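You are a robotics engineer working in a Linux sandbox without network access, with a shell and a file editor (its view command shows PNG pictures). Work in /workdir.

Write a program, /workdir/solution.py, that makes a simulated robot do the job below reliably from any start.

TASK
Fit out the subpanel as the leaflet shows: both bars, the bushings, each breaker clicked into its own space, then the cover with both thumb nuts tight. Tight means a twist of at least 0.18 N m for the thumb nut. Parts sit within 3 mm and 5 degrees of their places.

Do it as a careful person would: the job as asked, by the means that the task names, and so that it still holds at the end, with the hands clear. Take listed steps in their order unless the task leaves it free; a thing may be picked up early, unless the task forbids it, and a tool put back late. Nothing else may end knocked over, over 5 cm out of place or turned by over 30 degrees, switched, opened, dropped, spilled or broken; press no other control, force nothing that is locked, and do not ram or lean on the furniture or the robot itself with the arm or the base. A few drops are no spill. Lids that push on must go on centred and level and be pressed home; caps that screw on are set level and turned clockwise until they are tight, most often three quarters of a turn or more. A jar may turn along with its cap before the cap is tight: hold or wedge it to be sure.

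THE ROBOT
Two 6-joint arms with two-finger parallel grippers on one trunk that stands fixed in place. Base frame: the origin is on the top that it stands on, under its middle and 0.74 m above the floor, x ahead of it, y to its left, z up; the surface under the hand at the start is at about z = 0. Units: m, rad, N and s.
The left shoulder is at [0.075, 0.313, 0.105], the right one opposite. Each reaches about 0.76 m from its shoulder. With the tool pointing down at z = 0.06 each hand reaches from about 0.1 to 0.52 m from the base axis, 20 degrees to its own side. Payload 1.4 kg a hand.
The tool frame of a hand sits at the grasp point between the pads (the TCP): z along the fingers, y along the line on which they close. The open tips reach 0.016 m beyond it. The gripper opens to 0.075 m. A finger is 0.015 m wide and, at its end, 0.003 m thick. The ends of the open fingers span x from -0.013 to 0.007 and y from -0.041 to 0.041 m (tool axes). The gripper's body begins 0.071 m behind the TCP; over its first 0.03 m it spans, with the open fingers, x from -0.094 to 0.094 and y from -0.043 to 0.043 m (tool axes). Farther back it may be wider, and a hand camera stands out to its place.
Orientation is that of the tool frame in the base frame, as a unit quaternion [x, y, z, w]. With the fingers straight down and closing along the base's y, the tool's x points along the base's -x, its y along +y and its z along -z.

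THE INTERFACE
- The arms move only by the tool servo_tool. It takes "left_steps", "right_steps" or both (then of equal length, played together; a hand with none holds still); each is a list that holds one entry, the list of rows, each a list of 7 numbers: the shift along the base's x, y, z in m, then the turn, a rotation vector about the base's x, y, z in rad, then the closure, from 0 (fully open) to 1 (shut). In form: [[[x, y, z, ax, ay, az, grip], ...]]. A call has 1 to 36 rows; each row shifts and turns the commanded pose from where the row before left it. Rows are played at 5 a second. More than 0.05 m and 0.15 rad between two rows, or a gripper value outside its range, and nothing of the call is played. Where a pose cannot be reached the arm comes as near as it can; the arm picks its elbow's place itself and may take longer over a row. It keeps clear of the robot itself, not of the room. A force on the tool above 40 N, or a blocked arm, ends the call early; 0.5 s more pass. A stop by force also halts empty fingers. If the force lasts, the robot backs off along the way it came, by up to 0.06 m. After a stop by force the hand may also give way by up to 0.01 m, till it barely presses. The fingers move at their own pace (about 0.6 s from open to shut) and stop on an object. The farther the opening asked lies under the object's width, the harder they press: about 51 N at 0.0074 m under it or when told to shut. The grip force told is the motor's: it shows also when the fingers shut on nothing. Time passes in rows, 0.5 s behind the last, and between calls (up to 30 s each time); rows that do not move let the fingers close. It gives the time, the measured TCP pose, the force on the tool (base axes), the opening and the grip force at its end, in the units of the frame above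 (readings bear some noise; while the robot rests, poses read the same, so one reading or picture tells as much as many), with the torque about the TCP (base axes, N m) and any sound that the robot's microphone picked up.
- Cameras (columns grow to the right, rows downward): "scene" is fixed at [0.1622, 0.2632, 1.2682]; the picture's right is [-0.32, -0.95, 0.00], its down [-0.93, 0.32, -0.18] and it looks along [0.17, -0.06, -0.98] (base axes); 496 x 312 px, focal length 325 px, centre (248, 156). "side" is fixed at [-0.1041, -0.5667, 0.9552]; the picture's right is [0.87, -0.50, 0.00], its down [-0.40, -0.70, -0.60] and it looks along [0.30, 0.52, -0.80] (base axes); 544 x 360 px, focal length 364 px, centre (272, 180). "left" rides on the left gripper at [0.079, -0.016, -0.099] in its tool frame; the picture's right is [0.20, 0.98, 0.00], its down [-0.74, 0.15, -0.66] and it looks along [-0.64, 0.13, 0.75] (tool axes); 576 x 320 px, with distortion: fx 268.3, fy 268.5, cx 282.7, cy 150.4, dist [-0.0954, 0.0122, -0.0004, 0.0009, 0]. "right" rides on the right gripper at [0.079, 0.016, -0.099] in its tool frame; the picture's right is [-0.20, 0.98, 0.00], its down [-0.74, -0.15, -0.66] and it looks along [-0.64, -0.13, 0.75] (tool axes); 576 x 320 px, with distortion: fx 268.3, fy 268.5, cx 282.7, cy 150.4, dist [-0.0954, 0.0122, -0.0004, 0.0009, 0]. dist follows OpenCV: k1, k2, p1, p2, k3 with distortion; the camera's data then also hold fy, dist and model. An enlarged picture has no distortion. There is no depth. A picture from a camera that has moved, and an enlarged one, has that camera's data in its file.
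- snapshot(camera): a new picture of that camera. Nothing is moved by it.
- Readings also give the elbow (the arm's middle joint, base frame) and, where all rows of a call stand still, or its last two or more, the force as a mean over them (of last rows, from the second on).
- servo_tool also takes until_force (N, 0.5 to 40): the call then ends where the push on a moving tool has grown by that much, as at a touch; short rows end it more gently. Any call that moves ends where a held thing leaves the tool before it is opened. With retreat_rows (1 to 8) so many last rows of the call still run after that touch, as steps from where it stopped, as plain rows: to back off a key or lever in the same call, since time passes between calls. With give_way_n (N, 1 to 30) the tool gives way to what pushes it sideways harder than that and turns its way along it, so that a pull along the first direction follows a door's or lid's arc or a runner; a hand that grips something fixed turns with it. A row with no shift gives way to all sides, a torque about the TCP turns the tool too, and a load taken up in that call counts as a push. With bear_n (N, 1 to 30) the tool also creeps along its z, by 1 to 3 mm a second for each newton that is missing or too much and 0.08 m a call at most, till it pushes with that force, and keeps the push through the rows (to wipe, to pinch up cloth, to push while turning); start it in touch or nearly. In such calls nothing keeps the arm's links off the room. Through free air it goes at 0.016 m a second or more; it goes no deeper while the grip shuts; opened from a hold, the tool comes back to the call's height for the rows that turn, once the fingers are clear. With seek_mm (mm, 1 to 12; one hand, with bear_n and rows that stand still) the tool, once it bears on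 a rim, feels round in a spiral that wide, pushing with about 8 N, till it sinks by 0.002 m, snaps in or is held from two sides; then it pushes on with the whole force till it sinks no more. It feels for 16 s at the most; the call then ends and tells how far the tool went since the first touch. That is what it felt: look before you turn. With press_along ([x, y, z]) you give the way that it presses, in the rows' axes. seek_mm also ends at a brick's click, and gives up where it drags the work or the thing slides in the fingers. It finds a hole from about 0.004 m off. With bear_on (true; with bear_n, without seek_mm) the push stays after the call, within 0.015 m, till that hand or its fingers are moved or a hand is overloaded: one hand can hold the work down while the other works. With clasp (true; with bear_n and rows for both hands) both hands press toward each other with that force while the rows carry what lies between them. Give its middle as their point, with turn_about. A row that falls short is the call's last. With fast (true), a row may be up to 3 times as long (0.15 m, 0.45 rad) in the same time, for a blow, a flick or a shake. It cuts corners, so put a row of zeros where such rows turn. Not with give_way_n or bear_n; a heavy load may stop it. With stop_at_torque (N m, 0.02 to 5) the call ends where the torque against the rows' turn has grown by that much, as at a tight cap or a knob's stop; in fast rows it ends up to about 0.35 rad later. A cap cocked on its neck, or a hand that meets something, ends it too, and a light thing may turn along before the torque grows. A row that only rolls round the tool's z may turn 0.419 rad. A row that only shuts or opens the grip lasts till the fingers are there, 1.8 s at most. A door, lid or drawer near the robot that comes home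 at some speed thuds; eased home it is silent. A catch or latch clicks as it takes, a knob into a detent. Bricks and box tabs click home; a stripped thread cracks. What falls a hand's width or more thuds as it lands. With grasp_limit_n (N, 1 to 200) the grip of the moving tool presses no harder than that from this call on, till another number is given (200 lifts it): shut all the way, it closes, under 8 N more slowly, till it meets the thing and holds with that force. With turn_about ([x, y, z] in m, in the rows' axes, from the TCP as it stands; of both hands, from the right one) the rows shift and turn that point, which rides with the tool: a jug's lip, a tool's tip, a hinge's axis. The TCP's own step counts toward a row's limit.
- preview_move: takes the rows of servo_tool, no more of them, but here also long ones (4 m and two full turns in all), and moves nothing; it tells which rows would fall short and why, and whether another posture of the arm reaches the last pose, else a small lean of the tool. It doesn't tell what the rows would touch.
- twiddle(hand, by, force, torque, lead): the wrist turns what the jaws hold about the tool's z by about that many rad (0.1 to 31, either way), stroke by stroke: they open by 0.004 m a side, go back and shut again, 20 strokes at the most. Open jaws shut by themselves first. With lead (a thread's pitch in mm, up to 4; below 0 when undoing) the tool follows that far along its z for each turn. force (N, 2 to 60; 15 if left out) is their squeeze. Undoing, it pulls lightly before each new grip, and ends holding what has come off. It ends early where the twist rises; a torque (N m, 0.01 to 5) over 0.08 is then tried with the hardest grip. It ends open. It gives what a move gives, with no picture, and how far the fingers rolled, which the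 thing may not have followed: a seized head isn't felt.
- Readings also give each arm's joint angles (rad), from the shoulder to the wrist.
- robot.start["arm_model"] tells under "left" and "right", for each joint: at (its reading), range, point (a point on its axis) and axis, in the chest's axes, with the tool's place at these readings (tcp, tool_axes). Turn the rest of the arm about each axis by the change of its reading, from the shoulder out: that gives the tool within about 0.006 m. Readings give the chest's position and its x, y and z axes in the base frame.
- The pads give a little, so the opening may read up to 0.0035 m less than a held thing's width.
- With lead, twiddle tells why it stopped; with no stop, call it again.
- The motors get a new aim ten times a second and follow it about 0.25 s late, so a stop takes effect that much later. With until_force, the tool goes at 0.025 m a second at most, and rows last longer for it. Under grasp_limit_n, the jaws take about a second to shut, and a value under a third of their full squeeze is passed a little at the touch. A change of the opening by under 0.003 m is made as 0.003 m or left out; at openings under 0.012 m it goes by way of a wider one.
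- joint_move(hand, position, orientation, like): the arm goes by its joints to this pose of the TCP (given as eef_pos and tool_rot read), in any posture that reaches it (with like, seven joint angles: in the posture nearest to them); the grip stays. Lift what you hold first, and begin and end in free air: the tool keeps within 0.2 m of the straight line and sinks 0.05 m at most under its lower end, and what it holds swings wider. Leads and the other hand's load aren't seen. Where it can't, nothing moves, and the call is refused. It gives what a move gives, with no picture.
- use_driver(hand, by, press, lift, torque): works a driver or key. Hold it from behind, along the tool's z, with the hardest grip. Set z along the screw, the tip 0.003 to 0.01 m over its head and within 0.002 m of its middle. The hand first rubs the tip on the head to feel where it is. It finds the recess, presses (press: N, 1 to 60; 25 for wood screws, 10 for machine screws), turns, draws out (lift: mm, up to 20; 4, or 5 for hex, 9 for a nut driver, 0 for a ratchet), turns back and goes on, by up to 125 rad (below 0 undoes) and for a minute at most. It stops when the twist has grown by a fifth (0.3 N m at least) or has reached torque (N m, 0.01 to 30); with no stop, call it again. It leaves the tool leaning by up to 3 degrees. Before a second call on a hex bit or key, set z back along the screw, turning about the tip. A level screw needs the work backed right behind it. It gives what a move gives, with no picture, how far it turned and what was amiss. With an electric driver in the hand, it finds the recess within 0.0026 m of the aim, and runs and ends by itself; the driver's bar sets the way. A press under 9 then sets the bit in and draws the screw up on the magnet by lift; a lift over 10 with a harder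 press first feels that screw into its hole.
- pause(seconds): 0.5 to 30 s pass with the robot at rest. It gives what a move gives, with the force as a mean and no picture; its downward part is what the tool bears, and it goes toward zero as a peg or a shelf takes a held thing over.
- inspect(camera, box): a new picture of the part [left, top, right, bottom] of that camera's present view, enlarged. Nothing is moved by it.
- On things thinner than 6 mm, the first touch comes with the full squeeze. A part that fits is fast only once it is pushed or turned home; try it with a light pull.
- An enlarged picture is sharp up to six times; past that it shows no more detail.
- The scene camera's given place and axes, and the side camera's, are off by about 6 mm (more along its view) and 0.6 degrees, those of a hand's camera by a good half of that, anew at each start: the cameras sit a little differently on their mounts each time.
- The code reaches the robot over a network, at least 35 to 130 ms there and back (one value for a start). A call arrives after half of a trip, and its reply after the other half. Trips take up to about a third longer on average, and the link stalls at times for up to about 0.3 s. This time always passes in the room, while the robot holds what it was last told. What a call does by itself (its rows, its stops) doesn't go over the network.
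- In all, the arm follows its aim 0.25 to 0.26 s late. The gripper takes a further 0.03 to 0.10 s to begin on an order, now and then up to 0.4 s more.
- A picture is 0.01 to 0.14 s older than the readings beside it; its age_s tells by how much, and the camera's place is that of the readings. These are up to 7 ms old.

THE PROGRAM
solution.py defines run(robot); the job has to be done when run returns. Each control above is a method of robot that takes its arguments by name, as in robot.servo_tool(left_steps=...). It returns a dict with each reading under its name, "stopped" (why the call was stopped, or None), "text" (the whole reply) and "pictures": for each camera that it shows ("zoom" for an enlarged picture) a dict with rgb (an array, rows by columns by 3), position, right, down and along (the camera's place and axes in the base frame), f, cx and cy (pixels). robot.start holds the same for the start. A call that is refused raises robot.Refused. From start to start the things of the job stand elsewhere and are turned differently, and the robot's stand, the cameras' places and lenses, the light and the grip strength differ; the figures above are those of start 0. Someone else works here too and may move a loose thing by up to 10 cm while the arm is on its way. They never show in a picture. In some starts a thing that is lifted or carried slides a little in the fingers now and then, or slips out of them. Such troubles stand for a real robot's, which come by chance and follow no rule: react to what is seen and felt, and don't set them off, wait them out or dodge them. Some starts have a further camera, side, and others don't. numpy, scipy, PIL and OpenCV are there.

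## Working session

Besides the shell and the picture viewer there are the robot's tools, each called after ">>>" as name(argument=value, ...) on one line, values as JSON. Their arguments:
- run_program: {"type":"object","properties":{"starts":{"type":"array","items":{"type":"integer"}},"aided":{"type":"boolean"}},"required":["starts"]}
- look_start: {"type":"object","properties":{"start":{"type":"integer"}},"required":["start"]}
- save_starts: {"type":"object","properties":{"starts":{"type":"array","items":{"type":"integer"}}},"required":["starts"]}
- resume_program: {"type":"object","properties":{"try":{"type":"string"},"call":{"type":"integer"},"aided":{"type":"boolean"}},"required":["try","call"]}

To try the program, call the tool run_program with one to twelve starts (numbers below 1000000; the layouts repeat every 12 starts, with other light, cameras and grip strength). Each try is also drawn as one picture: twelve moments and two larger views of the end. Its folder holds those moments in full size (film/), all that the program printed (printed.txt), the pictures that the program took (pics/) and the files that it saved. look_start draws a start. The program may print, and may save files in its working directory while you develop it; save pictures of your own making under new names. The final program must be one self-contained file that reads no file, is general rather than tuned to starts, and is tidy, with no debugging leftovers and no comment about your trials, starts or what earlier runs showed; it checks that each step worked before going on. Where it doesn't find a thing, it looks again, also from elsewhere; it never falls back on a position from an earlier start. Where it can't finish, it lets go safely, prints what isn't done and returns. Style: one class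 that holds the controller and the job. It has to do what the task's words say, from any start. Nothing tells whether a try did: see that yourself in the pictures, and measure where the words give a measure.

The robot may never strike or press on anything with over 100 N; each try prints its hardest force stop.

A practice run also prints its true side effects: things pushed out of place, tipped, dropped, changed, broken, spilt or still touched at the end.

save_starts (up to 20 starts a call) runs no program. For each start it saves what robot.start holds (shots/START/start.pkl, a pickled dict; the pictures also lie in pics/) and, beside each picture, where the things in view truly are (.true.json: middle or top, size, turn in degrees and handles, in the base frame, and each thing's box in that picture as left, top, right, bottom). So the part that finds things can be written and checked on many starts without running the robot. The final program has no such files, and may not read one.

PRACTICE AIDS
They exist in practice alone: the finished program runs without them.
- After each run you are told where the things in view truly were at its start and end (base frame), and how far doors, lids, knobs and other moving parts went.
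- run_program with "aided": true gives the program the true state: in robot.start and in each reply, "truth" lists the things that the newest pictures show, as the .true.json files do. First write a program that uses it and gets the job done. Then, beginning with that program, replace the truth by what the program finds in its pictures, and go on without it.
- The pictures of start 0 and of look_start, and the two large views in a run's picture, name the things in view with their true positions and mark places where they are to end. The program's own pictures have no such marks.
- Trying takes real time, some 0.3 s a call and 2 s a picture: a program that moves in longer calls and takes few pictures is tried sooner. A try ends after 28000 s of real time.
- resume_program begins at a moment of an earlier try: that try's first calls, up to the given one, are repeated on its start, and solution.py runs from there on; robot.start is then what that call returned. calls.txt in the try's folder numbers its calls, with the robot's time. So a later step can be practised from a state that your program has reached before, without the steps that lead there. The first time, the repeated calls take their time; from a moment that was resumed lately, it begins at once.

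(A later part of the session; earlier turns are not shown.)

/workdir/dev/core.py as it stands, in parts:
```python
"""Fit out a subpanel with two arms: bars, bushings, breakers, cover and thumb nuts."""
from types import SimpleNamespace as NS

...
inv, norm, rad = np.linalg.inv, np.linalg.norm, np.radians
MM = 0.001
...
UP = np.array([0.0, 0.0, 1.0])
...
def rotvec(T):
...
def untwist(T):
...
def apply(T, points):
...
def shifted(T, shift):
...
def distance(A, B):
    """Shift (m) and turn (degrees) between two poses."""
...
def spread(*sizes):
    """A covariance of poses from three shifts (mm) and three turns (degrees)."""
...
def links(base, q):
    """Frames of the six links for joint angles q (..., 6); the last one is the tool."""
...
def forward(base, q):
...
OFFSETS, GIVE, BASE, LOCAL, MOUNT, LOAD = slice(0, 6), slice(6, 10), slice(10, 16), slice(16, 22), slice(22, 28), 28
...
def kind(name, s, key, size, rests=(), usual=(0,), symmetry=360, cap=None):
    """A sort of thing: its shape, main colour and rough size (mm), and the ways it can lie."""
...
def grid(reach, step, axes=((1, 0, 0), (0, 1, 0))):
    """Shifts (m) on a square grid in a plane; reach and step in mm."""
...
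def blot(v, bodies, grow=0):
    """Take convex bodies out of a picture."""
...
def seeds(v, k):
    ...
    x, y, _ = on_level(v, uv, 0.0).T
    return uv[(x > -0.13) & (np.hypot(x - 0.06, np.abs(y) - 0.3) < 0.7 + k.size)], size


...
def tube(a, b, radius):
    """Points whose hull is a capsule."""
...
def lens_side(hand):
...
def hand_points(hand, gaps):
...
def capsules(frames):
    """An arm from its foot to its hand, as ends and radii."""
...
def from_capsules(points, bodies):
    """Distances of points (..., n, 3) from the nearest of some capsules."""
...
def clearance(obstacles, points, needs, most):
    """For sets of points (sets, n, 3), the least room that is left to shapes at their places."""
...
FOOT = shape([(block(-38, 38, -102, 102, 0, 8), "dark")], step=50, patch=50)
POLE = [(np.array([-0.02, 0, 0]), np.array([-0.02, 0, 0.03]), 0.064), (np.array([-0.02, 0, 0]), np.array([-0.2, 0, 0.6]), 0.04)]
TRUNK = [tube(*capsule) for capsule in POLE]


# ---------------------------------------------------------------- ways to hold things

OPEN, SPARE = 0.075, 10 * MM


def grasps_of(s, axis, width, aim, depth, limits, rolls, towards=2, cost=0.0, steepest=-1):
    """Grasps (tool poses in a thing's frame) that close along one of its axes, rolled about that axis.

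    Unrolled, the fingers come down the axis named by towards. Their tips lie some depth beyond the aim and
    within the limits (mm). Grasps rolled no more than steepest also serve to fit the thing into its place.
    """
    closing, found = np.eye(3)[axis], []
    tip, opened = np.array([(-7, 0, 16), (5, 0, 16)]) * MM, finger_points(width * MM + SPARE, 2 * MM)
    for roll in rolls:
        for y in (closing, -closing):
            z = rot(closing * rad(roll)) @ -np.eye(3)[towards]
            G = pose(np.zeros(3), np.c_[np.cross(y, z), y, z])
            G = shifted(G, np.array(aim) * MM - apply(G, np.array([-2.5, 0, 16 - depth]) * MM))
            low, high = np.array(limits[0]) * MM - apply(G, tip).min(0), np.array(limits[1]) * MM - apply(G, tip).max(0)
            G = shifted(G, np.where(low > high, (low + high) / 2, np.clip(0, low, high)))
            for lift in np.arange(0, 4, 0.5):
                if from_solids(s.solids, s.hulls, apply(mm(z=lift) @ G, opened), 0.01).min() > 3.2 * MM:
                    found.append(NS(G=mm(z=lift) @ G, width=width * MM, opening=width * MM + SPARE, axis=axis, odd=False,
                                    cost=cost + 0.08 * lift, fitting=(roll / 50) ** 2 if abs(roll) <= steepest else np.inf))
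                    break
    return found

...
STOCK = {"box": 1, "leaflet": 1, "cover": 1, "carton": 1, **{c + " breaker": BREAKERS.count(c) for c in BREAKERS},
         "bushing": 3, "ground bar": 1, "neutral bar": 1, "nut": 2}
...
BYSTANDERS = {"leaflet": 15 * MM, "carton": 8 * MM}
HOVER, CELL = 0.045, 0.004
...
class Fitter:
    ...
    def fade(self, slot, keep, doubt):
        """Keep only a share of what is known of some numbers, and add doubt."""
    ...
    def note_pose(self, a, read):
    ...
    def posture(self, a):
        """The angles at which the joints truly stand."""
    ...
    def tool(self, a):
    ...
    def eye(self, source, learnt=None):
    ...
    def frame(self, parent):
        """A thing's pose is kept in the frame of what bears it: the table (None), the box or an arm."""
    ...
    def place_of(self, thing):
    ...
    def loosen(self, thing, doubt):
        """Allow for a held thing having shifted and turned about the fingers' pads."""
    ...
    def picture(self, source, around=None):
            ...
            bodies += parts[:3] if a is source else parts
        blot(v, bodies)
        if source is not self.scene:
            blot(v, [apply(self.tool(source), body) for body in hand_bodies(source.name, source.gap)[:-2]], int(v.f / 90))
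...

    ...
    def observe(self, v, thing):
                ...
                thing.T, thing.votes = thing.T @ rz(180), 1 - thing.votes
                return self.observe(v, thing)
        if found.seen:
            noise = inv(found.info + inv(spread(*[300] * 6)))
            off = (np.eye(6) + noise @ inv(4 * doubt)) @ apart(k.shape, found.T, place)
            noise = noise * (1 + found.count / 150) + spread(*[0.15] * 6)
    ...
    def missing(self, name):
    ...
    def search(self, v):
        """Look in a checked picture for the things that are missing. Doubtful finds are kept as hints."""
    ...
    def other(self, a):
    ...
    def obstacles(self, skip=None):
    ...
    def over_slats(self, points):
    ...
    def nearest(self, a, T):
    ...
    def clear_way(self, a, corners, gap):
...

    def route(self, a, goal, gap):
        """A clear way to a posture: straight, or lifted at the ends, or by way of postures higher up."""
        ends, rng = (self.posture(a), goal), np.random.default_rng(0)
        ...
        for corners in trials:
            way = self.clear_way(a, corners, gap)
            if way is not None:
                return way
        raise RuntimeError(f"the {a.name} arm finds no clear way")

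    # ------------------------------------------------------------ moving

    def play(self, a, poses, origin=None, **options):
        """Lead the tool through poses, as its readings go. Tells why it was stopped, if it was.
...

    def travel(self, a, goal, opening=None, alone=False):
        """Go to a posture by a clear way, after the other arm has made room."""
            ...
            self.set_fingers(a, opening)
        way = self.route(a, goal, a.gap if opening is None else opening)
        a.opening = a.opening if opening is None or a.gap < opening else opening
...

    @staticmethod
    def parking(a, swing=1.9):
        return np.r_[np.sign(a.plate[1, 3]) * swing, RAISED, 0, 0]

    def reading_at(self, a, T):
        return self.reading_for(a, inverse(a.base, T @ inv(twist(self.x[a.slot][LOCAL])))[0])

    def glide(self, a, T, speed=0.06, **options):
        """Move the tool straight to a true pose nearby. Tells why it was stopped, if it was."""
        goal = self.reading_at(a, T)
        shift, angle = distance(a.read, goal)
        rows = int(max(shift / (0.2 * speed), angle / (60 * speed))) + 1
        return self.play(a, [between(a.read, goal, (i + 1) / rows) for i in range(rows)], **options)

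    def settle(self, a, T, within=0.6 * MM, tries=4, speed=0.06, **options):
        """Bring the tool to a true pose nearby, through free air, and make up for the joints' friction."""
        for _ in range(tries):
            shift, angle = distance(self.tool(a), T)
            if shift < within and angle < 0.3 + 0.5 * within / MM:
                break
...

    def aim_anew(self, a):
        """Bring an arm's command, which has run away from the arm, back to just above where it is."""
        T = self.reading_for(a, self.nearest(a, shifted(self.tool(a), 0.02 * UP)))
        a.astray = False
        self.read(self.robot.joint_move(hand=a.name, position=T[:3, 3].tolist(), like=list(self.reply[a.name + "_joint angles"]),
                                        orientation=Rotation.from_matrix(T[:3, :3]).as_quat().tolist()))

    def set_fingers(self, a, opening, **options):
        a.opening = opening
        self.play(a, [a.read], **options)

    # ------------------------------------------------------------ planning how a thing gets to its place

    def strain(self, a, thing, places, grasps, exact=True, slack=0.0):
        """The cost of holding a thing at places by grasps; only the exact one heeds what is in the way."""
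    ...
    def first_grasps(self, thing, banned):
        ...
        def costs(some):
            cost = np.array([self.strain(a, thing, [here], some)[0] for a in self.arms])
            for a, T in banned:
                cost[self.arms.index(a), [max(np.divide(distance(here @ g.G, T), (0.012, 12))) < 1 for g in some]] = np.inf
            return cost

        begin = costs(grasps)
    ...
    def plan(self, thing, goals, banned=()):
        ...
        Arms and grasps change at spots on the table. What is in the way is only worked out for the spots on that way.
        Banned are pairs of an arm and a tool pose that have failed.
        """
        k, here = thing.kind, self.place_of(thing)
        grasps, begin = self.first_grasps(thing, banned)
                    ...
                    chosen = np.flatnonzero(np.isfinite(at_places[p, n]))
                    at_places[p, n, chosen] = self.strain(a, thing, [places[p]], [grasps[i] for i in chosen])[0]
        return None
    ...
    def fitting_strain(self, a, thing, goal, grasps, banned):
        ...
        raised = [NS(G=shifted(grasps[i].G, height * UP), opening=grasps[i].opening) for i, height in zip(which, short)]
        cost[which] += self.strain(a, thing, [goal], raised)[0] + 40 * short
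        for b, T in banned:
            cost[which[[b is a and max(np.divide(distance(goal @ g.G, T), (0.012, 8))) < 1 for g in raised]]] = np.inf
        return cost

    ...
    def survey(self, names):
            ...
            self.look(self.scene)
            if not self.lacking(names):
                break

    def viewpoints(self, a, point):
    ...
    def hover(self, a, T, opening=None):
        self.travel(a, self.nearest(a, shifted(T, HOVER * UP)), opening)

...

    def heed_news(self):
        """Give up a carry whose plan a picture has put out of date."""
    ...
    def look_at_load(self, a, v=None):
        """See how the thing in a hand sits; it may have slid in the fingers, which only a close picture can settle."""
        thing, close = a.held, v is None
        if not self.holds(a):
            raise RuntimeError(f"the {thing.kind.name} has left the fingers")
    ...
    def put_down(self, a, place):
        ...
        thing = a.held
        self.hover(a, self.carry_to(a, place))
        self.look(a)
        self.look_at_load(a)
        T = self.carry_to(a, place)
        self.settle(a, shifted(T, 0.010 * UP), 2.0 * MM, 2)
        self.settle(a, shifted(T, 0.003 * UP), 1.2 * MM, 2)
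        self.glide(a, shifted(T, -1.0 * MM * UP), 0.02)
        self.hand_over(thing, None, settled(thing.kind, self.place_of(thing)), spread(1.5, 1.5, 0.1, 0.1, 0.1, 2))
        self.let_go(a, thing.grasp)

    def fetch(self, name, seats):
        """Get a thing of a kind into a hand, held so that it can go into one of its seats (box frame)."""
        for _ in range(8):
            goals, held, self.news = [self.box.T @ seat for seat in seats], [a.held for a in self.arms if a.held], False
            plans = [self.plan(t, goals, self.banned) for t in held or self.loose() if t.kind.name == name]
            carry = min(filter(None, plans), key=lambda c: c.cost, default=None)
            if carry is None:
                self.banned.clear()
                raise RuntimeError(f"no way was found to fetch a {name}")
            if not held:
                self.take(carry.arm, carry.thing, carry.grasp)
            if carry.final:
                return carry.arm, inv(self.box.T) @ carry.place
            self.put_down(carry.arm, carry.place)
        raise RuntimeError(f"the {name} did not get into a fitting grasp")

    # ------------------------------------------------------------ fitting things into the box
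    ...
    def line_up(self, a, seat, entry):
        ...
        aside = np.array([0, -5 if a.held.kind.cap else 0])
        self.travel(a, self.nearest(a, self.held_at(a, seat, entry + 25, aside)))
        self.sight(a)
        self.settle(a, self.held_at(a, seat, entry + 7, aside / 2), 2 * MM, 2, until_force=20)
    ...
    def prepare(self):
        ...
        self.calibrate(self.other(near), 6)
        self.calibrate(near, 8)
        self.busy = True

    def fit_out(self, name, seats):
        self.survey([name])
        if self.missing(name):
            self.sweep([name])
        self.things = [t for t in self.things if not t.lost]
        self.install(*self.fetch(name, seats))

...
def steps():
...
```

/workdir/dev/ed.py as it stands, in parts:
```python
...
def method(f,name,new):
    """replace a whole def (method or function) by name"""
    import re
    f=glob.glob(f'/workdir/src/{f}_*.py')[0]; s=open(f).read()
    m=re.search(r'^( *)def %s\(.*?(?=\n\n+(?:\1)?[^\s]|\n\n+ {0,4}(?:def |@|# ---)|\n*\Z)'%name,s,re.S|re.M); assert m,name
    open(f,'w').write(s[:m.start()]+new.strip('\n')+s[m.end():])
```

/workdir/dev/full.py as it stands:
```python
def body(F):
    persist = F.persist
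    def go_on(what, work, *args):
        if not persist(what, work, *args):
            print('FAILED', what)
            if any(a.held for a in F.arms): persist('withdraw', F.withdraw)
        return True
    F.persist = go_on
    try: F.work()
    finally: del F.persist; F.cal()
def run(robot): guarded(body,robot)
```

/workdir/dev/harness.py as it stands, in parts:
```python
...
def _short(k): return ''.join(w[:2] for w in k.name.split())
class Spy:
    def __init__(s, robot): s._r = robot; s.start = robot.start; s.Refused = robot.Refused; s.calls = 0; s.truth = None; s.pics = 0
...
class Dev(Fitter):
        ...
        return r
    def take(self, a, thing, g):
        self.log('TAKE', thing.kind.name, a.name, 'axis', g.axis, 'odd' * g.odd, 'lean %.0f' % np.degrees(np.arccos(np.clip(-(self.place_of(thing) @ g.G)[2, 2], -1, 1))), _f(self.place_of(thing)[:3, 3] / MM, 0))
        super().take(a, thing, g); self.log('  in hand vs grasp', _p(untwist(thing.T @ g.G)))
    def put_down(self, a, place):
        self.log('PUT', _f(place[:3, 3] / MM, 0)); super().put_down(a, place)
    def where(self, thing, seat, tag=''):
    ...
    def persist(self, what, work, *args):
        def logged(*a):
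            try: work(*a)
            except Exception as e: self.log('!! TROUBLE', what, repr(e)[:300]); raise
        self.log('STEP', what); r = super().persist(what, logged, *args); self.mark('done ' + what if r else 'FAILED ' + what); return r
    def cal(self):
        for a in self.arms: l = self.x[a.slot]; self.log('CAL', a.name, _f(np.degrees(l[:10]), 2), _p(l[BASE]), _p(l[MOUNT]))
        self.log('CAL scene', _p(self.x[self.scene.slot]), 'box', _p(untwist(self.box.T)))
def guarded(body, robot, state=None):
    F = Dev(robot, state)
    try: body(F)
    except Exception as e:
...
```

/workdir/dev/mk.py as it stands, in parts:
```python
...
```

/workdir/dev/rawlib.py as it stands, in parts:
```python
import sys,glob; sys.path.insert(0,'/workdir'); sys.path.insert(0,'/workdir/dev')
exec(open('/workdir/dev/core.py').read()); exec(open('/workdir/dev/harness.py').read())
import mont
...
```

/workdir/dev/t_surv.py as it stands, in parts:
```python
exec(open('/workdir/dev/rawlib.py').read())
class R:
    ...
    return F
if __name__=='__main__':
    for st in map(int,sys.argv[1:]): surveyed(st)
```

```bash
cd /workdir/dev; cat > /tmp/e3.py <<'E'
import sys; sys.path.insert(0,'/workdir/dev')
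from ed import *
sub('d','< 0.7 + k.size)], size','< 0.7 + 2 * k.size)], size')
sub('e','''POLE = [(np.array([-0.02, 0, 0]), np.array([-0.02, 0, 0.03]), 0.064), (np.array([-0.02, 0, 0]), np.array([-0.2, 0, 0.6]), 0.04)]
TRUNK = [tube(*capsule) for capsule in POLE]
''','''POLE = [(np.array([-0.02, 0, 0]), np.array([-0.02, 0, 0.03]), 0.064), (np.array([-0.02, 0, 0]), np.array([-0.2, 0, 0.6]), 0.04)]
TRUNK = [tube(*capsule) for capsule in POLE]

# The robot's own idea of its body, which it never lets overlap: frame (0: the arm's plate), ends and radius (mm).
GUARDED = [(0, (0, -82, 20), (0, 82, 20), 52), (1, (8, 0, 110), (20, 0, 104), 55), (2, (10, 0, 17), (-13, 0, 256), 44),
           (3, (0, -34, 10), (-20, 34, 20), 60)]
GUARDED_POLE = [(0, (22, 0, 18), (0, 0, 74), 44), (0, (35, 0, 0), (-177, 0, 600), 26)]
GUARDED_ARM = [(4, (20, 0, 9), (-56, 0, 76), 34), (3, (-30, 0, 100), (0, 0, 252), 28)]


def guarded_hand(hand):
    fingers = [bar for s in (-1, 1) for bar in ((7, (1, s * 37.5, 14), (2, s * 59.5, -62), -3),
                                                (7, (-6, s * 37.5, 2), (-87, s * 56.5, -61), 0),
                                                (7, (-80, s * 46, -65), (-6, s * 46, -65), 10))]
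    return fingers + [(7, (83, 18 * lens_side(hand), -112), (-44, 0, -112), 8), (7, (-44, 0, -90), (-44, 0, -177), 21)]


def placed(bars, frames):
    """Capsules in the base frame."""
    return [(*np.moveaxis(apply(frames[i], np.array([a, b]) * MM), -2, 0), radius * MM) for i, a, b, radius in bars]


def from_guard(hand, frames, theirs):
    """How far an arm stays from where the robot would hold it back, by its frames and the other arm's as they read."""
    bars = placed(guarded_hand(hand) + GUARDED_ARM, frames)
    points = np.stack([a + t * (b - a) for a, b, _ in bars for t in np.linspace(0, 1, 4)], 1)
    radii, n = np.repeat([radius for *_, radius in bars], 4), -4 * len(GUARDED_ARM)
    return np.minimum((from_capsules(points[:, :n], placed(GUARDED[:3], frames)) - radii[:n]).min(1),
                      (from_capsules(points, placed(GUARDED, theirs) + placed(GUARDED_POLE, [np.eye(4)])) - radii).min(1))
''')
method('g','room','''
    def leeway(self, a, postures, beside=None):
        """For postures of an arm, how far it stays from where the robot's guard against itself would hold it back."""
        b = self.other(a)
        read = [[arm.plate] + links(arm.plate, q - self.x[arm.slot][OFFSETS])
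                for arm, q in ((a, postures), (b, self.posture(b) if beside is None else beside))]
        return from_guard(a.name, *read)

    def room(self, a, postures, gap, skip=None, beside=None, most=0.025):
        """For postures of an arm, the least room that is left round it, and the height of its lowest point.

        The thing named by skip is left out, whether it lies or is held; beside is the other arm's posture.
        """
        frames, b, leeway = links(a.base, postures), self.other(a), self.leeway(a, postures, beside)
        local, needs = hand_points(a.name, gap)
        points, bodies, own = apply(frames[6], local), capsules(frames), np.maximum(0.4 * (leeway + 4 * MM), leeway - 8 * MM)
        if a.held and a.held is not skip:
            skin = apply(a.held.T, a.held.kind.skin)
            own = np.minimum(own, (from_capsules(apply(frames[6], skin), bodies[:3] + POLE) - 0.1 * norm(skin, axis=1)).min(1))
            points, needs = np.concatenate([points, apply(frames[6], skin)], 1), np.r_[needs, 0.02 * norm(skin, axis=1)]
        lowest = points[..., 2].min(1)
        balls = [(p + t * (q - p), radius + 0.008) for p, q, radius in bodies[3:] for t in (0.33, 0.67, 1)]
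        points = np.concatenate([points, np.stack([p for p, _ in balls], 1)], 1)
        needs = np.r_[needs, [radius for _, radius in balls]]
        theirs = links(b.base, self.posture(b) if beside is None else beside)
        theirs = capsules(theirs)[2:] + [(theirs[5][:3, 3], theirs[6][:3, 3], 0.11)]
        around = np.minimum(from_capsules(points, theirs) - 0.005 - needs, 3 * (points[..., 2] - needs))
        if skip is None or skip.kind.name != "cover":
            around = np.minimum(around, self.over_slats(points) - needs)
        return np.min([own, around.min(1), clearance(self.obstacles(skip), points, needs, most)], 0), lowest
''')
sub('g','''            way = self.clear_way(a, corners, gap)
            if way is not None:
                return way
''','''            way = self.clear_way(a, corners, gap)
            if way is not None:
                held_back = self.held_back(a, np.vstack([way[::1 + len(way) // 28], goal, *onward]))
                if held_back is None:
                    return way
                if held_back <= len(onward) + 1:
                    break
''')
sub('g','''    def route(self, a, goal, gap):
        """A clear way to a posture: straight, or lifted at the ends, or by way of postures higher up."""''','''    def held_back(self, a, postures):
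        """How many of some postures in a row are still ahead where the robot would hold the arm back, if it would."""
        if self.leeway(a, postures).min() < 0.02:
            text = self.robot.preview_move(**self.rows(a, [a.read] + [self.reading_for(a, q) for q in postures]))["text"]
            short = re.search(r"row (\\d+): the arm would meet", text)
            return short and len(postures) + 1 - int(short[1])

    def route(self, a, goal, gap, onward=()):
        """A clear way to a posture, from which the arm can go onward: straight, lifted at the ends, or higher up."""''')
sub('a','from types import','import re\nfrom types import')
method('g','play','''
    @staticmethod
    def rows(a, poses):
        grip = float(np.clip(1 - a.opening / OPEN, 0, 1))
        return {a.name + "_steps": [[[*map(float, B[:3, 3] - A[:3, 3]), *map(float, rotvec(B @ inv(A))), grip]
                                     for A, B in zip(poses, poses[1:])]]}

    def play(self, a, poses, origin=None, **options):
        """Lead the tool through poses, as its readings go. Tells why it was stopped, if it was.

        The rows start from the last reading, which makes up for how far the tool had trailed, or from an origin.
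        """
        poses = [a.read if origin is None else origin, *poses]
        for first in range(0, len(poses) - 1, 36):
            self.read(self.robot.servo_tool(**self.rows(a, poses[first:first + 37]), **options))
            if self.reply["stopped"]:
                break
        return self.reply["stopped"]
''')
sub('g','def travel(self, a, goal, opening=None, alone=False):','def travel(self, a, goal, opening=None, alone=False, onward=()):')
sub('g','way = self.route(a, goal, a.gap if opening is None else opening)','way = self.route(a, goal, a.gap if opening is None else opening, onward)')
method('g','aim_anew','''
    def aim_anew(self, a):
        """Bring an arm's command, which has run away from the arm, back to close by where it is."""
        shifts = np.array([(0, 0, 0.02), (0, 0, 0), *(grid(20, 20) + 0.015 * UP)])
        Q = np.array([self.nearest(a, shifted(self.tool(a), shift)) for shift in shifts])
        for q in Q[np.argsort(-self.room(a, Q, a.gap, most=0.01)[0], kind="stable")]:
            T = self.reading_for(a, q)
            with suppress(self.robot.Refused):
                self.read(self.robot.joint_move(hand=a.name, position=T[:3, 3].tolist(), like=list(self.reply[a.name + "_joint angles"]),
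                                                orientation=Rotation.from_matrix(T[:3, :3]).as_quat().tolist()))
                a.astray = False
                return
        raise RuntimeError(f"the {a.name} arm is stuck")
''')
sub('a','import re\n','import re\nfrom contextlib import suppress\n')
sub('f','''        blot(v, bodies)
''','''        blot(v, bodies, 0 if source is not self.scene else 5 if self.busy else 16)
''')
# the job
method('h','sweep','''
    def look_over(self, point):
        """Look at a point on the table with the nearer free hand's camera."""
        for a in sorted(self.arms, key=lambda a: abs(norm(point - a.base[:3, 3]) - 0.38) + 0.1 * (norm(a.q - self.parking(a)) < 0.3)):
            Q = self.viewpoints(a, point)
            if len(Q) and not a.held:
                steep = (forward(a.base, Q) @ a.lens)[:, 2, 2]
                self.travel(a, Q[(steep + 0.15 * np.abs(Q - self.posture(a)).max(1)).argmin()])
                return self.look(a)

    def follow_hints(self, names):
        """Take a close look where things of these kinds may be, as long as they are missing."""
        for hint in sorted(self.hints, key=lambda h: -h.score)[:8]:
            if hint.kind.name in names and hint.kind.name not in BYSTANDERS and self.missing(hint.kind.name) and not hint.visited:
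                hint.visited = True
                self.look_over(hint.T[:3, 3])

    def sweep(self, name):
        """Go over the table with the hands' cameras, from where a thing was last seen, until one of a kind is found."""
        start = next((t.T[:3, 3] for t in self.things if t.lost and t.kind.name == name), self.box.T[:3, 3]) * [1, 1, 0]
        points = [p for p in grid(1600, 170) + start if -0.15 < p[0] < 0.72 and abs(p[1] - self.box.T[1, 3]) < 0.75]
        for point in sorted(points, key=lambda p: norm(p - start)):
            if not self.at_hand(name):
                self.look_over(point)
        hints = [hint for hint in self.hints if hint.kind.name == name and hint.close]
        if hints and not self.at_hand(name):
            self.hints.remove(hints[0])
            self.adopt(None, hints[0])

    def at_hand(self, name):
        """The things of a kind that are not yet fitted, and whose places are known."""
        return [t for t in self.things if t.kind.name == name and not t.lost and t.parent is not self.box]
''')
sub('h','''        self.travel(a, self.nearest(a, shifted(T, HOVER * UP)), opening)''','''        self.travel(a, self.nearest(a, shifted(T, HOVER * UP)), opening, onward=[self.nearest(a, T)])''')
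method('h','heed_news','')
sub('h','\n\n\n\n    def take','\n\n    def take')
method('h','take','''
    def as_planned(self, thing, planned):
        """Whether a thing lies about as a plan has it."""
        if thing.lost or thing not in self.things:
            raise RuntimeError(f"the {thing.kind.name} is not where it was")
        return max(np.divide(distance(thing.T, planned), (0.012, 10))) < 1

    def take(self, a, thing, g):
        """Pick a thing up by a grasp, unless a close look shows that it lies otherwise. Tells whether it did."""
        k, planned = thing.kind, thing.T
        self.banned.append((a, thing.T @ g.G))
        self.hover(a, thing.T @ g.G, g.opening)
        self.fade(thing.slot, 1, spread(1, 1, 0, 0, 0, 1.5))
        self.look(a, [thing])
        if self.as_planned(thing, planned) and k.name != "cover":
            self.observe(self.picture(a, self.corners_of(thing, 0.004)), thing)
        if not self.as_planned(thing, planned):
            self.banned.pop()
            return False
        T = thing.T @ g.G
        if not np.isfinite(self.strain(a, thing, [thing.T], [g], slack=1.0)).all():
            return False
        for more in (16 * MM, 10 * MM, 5 * MM):
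            wider = NS(G=g.G, opening=min(g.opening + more, OPEN))
            if not g.odd and k.name != "cover" and self.room(a, self.nearest(a, T)[None], wider.opening, thing)[0][0] > 3 * MM:
                a.opening = wider.opening
                break
        self.settle(a, shifted(T, 0.022 * UP), 2.5 * MM, 2, until_force=22)
        self.settle(a, shifted(T, 0.006 * UP), 1.5 * MM, 2, until_force=20)
        self.settle(a, T, 1.0 * MM, 2)
        self.set_fingers(a, 0.0)
        if not g.width - 0.005 < a.gap < g.opening - 0.006:
            self.let_go(a, g)
            raise RuntimeError(f"the fingers did not close on the {k.name}")
        self.hand_over(thing, a, self.tool(a) @ inv(g.G), spread(*[0.1] * 6))
        self.loosen(thing, spread(2, 1, 2, 8, 8, 8) if g.odd else spread(1.3, 0.2, 1.6, 0.5, 0.8, 0.5))
        thing.grasp = g
        self.banned.pop()
        self.rise(a, 0.03)
        self.look_at_load(a)
        return True
''')
sub('h','''        thing, close = a.held, v is None
''','''        thing, close, before = a.held, v is None, a.held.T
''')
sub('h','''        self.observe(v, thing)
        self.heed_news()
''','''        self.observe(v, thing)
        if distance(thing.T, before)[1] > 25:
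            raise RuntimeError(f"the {thing.kind.name} sits otherwise in the fingers")
''')
sub('h','''        self.hover(a, self.carry_to(a, place))
        self.look(a)
        self.look_at_load(a)
        T = self.carry_to(a, place)
''','''        self.banned.append((a, self.carry_to(a, place)))
        self.hover(a, self.carry_to(a, place))
        self.look(a)
        self.look_at_load(a)
        T, skin = self.carry_to(a, place), apply(place, thing.kind.skin)
        if (clearance(self.obstacles(thing), skin[None], np.zeros(len(skin)), 0.01)[0] < 3 * MM
                or not np.isfinite(self.strain(a, thing, [place], [NS(G=inv(thing.T), opening=thing.grasp.opening)], slack=3.0)).all()):
            raise RuntimeError(f"there is no room to put the {thing.kind.name} down")
''')
sub('h','''        self.glide(a, shifted(T, -1.0 * MM * UP), 0.02)
''','''        self.glide(a, shifted(T, -1.0 * MM * UP), 0.02)
        self.banned.pop()
''')
method('h','fetch','''
    def fetch(self, name, seats):
        """Get a thing of a kind into a hand, held so that it can go into one of its seats (box frame)."""
        for _ in range(10):
            goals, held = [self.box.T @ seat for seat in seats], [a.held for a in self.arms if a.held]
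            plans = [self.plan(t, goals, self.banned) for t in held or self.at_hand(name)]
            carry = min(filter(None, plans), key=lambda c: c.cost, default=None)
            if carry is None:
                self.banned.clear()
                raise RuntimeError(f"no way was found to fetch a {name}")
            if held or self.take(carry.arm, carry.thing, carry.grasp):
                if carry.final:
                    return carry.arm, inv(self.box.T) @ carry.place
                self.put_down(carry.arm, carry.place)
        raise RuntimeError(f"the {name} did not get into a fitting grasp")
''')
sub('h','''        self.travel(a, self.nearest(a, self.held_at(a, seat, entry + 25, aside)))
''','''        lowest = self.held_at(a, seat, self.held_short(a.held.kind, a.held.grasp) / MM)
        self.banned.append((a, lowest))
        self.travel(a, self.nearest(a, self.held_at(a, seat, entry + 25, aside)), onward=[self.nearest(a, lowest)])
        self.banned.pop()
''')
sub('h','''        self.calibrate(near, 8)
        self.busy = True
''','''        self.calibrate(near, 8)
        self.busy = True
        if self.lacking(STOCK):
            self.survey(STOCK)
            self.follow_hints(STOCK)
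''')
sub('h','''        self.survey([name])
        if self.missing(name):
            self.sweep([name])
''','''        self.survey([name])
        self.follow_hints([name])
        if not self.at_hand(name):
            self.sweep(name)
''')
sub('h','''            if not self.lacking(names):
                break
''','''            if not self.lacking(names) or swing == 1.9 and self.box is not None and not self.busy:
                break
''')
# bans also hold for putting down
method('g','strain','''
    def strain(self, a, thing, places, grasps, exact=True, slack=0.0, banned=()):
        """The cost of holding a thing at places by grasps; only the exact one heeds what is in the way.

        Banned are pairs of an arm and a tool pose that have failed.
        """
        tools = np.array(places)[:, None] @ np.array([g.G for g in grasps]).reshape(-1, 4, 4)
        q, margin = self.reach(a, tools)
        cost = np.where(margin > -0.02 * slack, 0.35 * np.exp(-np.maximum(margin, 0) / 0.15), np.inf)
        for T in [T for b, T in banned if b is a]:
            cost[(norm(tools[..., :3, 3] - T[:3, 3], axis=-1) < 0.012) & (norm(tools[..., :3, :3] - T[:3, :3], axis=(2, 3)) < 0.22)] = np.inf
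        which = np.isfinite(cost)
        if exact and which.any():
            openings = np.broadcast_to([g.opening for g in grasps], cost.shape)[which]
            room = self.room(a, q[which], openings, thing, self.parking(self.other(a)), 0.012)[0]
            cost[which] += np.where(room > -MM * slack, 1.5 * np.exp(-np.maximum(room, 0) / 0.003), np.inf)
        return cost
''')
sub('g','''            cost = np.array([self.strain(a, thing, [here], some)[0] for a in self.arms])
            for a, T in banned:
                cost[self.arms.index(a), [max(np.divide(distance(here @ g.G, T), (0.012, 12))) < 1 for g in some]] = np.inf
            return cost
''','''            return np.array([self.strain(a, thing, [here], some, banned=banned)[0] for a in self.arms])
''')
sub('g','''        Banned are pairs of an arm and a tool pose that have failed.
        """
        k, here''','''        """
        k, here''')
sub('g','[grasps[i] for i in chosen])[0]','[grasps[i] for i in chosen], banned=banned)[0]')
sub('g','''        cost[which] += self.strain(a, thing, [goal], raised)[0] + 40 * short
        for b, T in banned:
            cost[which[[b is a and max(np.divide(distance(goal @ g.G, T), (0.012, 8))) < 1 for g in raised]]] = np.inf
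''','''        cost[which] += self.strain(a, thing, [goal], raised, slack=float(thing is a.held), banned=banned)[0] + 40 * short
''')
# harness
H='/workdir/dev/harness.py'
sub(H,"super().take(a, thing, g); self.log('  in hand vs grasp', _p(untwist(thing.T @ g.G)))","r = super().take(a, thing, g); self.log('  in hand vs grasp', _p(untwist(thing.T @ g.G))) if r else self.log('  REPLAN'); return r\n    def held_back(self, a, Q):\n        r = super().held_back(a, Q); r and self.log('  HELDBACK', r, 'of', len(Q), 'leeway %.1f' % (self.leeway(a, Q).min() / MM)); return r")
sub(H,"class Spy:","_print = print\ndef print(*a, **k):\n    if 'file' in k or __name__ == '__main__' or str(a[0]).startswith(('Not', 'The', 'EXC', 'FAILED', '>')): _print(*a, **k)\nclass Spy:")
open('/workdir/dev/full.py','w').write('''def body(F):
    persist = F.persist; failed = []
    def go_on(what, work, *args):
        if what.startswith('tight') and failed and 'nut' in failed[-1] or what.endswith('nut') and any('cover' in f for f in failed): return True
        if not persist(what, work, *args):
            print('FAILED', what); failed.append(what)
            if any(a.held for a in F.arms): persist('withdraw', F.withdraw)
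        return True
    F.persist = go_on
    try: F.work()
    finally: del F.persist; F.cal()
def run(robot): guarded(body,robot)
''')
sub(H,"            except Exception as e: self.log('!! TROUBLE', what, repr(e)[:300]); raise\n        self.log('STEP', what); r = super().persist(what, logged, *args);","""            except Exception as e:
                self.log('!! TROUBLE', what, repr(e)[:300]); seen.append(repr(e))
                if len(seen) > 3 and len(set(seen[-4:])) == 1: raise StopIteration
                raise
        self.log('STEP', what); seen = []
        try: r = super().persist(what, logged, *args)
        except StopIteration: r = False
       """)
E
python3 /tmp/e3.py; python3 mk.py; cat > t_plan.py <<'E'
# offline: plan and route the whole job kinematically from the surveys of t_surv.py
exec(open('/workdir/dev/rawlib.py').read())
class G(Fitter):
    def held_back(s,a,Q): return None
def surveyed(n):
    F=G.__new__(G); F.__dict__.update(_U(open(f'/tmp/sv{n}.pkl','rb')).load())
    for t in F.things: t.lost=False
    for h in F.hints[:1]: F.adopt(None,h)
    return F
def put(F,a,q): F.note_pose(a,F.reading_for(a,q))
if __name__=='__main__':
  for st in map(int,sys.argv[1:]):
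    F=surveyed(st); t1=time.time(); out=[]; tp=0
    for a in F.arms: put(F,a,F.parking(a))
    def go(a,T,gap):
        b=F.other(a); put(F,b,F.parking(b)); a.gap=gap; q=F.nearest(a,shifted(T,HOVER*UP))
        try: F.route(a,q,gap)
        except RuntimeError as e: out.append('NOWAY')
        put(F,a,q); return F.leeway(a,F.nearest(a,T)[None])[0]/MM
    for name,seats in steps():
        goals=[F.box.T@s for s in seats]; opts=F.at_hand(name)
        if not opts: out.append(name+' NONE'); continue
        s=''.join(w[:2] for w in name.split())+':'
        for _ in range(5):
            t=time.time(); cs=[c for c in(F.plan(th,goals) for th in opts) if c]; tp+=time.time()-t
            if not cs: s+='NOPLAN'+_f(F.place_of(opts[0])[:2,3]/MM,0); F.hand_over(opts[0],F.box,goals[0],spread(*[1]*6)); break
            c=min(cs,key=lambda c:c.cost); th=c.thing; opts=[th]; a=c.arm; g=c.grasp; lean=lambda T:'%.0f'%np.degrees(np.arccos(np.clip(-T[2,2],-1,1)))
            s+='%s%d%s(%s>%s)'%(a.name[0],g.axis,'*%.1f'%g.cost if g.odd else '',lean(th.T@g.G),lean(c.place@g.G))
            l=go(a,th.T@g.G,g.opening); F.hand_over(th,a,F.tool(a)@inv(g.G),spread(*[1]*6)); th.grasp=g
            l=min(l,go(a,shifted(c.place,(F.held_short(th.kind,g) if c.final else 0)*UP)@g.G,g.width)); F.hand_over(th,F.box if c.final else None,c.place,spread(*[1]*6)); a.gap=g.opening
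            if l<6: s+='*L%.0f'%l
            if c.final: break
        out.append(s)
    print(st,'plan %.0f all %.0f'%(tp,time.time()-t1),' '.join(o for o in out if '*' in o or 'NO' in o),flush=True)
E
(python3 t_plan.py 0 1 2 3 4 5 > /tmp/o1 2>&1 &  python3 t_plan.py 6 7 8 9 10 11 > /tmp/o2 2>&1; wait); cat /tmp/o1 /tmp/o2
```

```text
0 plan 14 all 19 grba:l1*2.0(36>36)l1(10>10) whbr:r2*1.4(3>3)r0(30>60)l0(18>18) blbr:r2*1.4(15>15)r0(30>60)l0(12>12) yebr:l2*2.2(5>5)r0(30>60)r0(18>18) nu:l1(0>0)*L4
1 plan 9 all 14 blbr:r0(30>60)*L3l0(12>12) whbr:l2*1.6(12>12)r0(42>48)l0(12>12)
2 plan 12 all 17 neba:l1*2.5(39>39)r1(10>10) bu:r1(10>10)*L5 bu:r0(20>20)*L0 orbr:r2*1.3(48>48)*L4r0(30>60)r0(6>6) blbr:r2*1.5(20>20)r0(42>48)r0(6>6) yebr:r2*1.4(19>19)r0(36>54)r0(12>12) yebr:r2*1.5(32>32)r0(36>54)r0(6>6)
3 plan 13 all 17 yebr:r2*1.5(3>3)r0(30>60)l0(12>12) yebr:l2*2.0(20>20)l0(30>60)r0(18>18) whbr:l2*1.6(12>12)r0(30>60)r0(18>18)
4 plan 8 all 13 grba:r1*2.1(29>29)r1(10>10) bu:r0(15>15)*L-2 yebr:r2*1.5(42>42)r0(42>48)r0(6>6) whbr:r2*1.4(35>35)r0(42>48)r0(6>6)
5 plan 12 all 16 grba:l1*2.0(40>40)r1(10>10) yebr:r2*1.4(45>45)r0(42>48)r0(6>6) yebr:r2*1.4(25>25)r0(30>60)r0(6>6) whbr:r2*2.0(48>48)r0(42>48)r0(6>6) co:NOPLAN[413 168]
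6 plan 13 all 18 bu:r0(20>20)*L3 orbr:r2*1.4(28>28)r0(48>42)r0(6>6) yebr:r2*1.4(24>24)r0(30>60)r0(6>6)
7 plan 12 all 16 bu:r0(20>20)*L5 yebr:r2*1.4(19>19)r0(36>54)r0(6>6)
8 plan 13 all 18 neba:l1*2.0(43>43)l1(10>10) grba:l1*2.3(46>46)l1(0>0) orbr:r2*1.6(23>23)l0(36>54)l0(12>12) yebr:l2*1.5(6>6)l0(30>60)l0(6>6) yebr:l2*1.6(13>13)l0(30>60)l0(6>6)
9 plan 11 all 16 grba:r1*2.0(33>33)r1(10>10) bu:r1(10>10)*L5 bu:r0(20>20)*L-1 bu:r1(0>0)*L3 yebr:r2*1.5(9>9)r0(30>60)r0(6>6)
10 plan 10 all 14 grba:r1*2.1(47>47)r1(0>0)*L-2 bu:NOPLAN[495 23] bu:r0(5>5)*L-2 whbr:r2*1.3(28>28)r0(42>48)r0(6>6) whbr:r2*1.5(21>21)r0(30>60)r0(6>6) NOWAY nu:NOPLAN[106 -364]
11 plan 9 all 14 bu:l0(5>5)*L2 bu:l1(30>30)*L-2 orbr:l2*1.2(35>35)l0(42>48)l0(12>12)
```

```bash
cd /workdir/dev; python3 mk.py harness full; python3 -m pyflakes core.py 2>/dev/null | head
```

```text
(no output)
```

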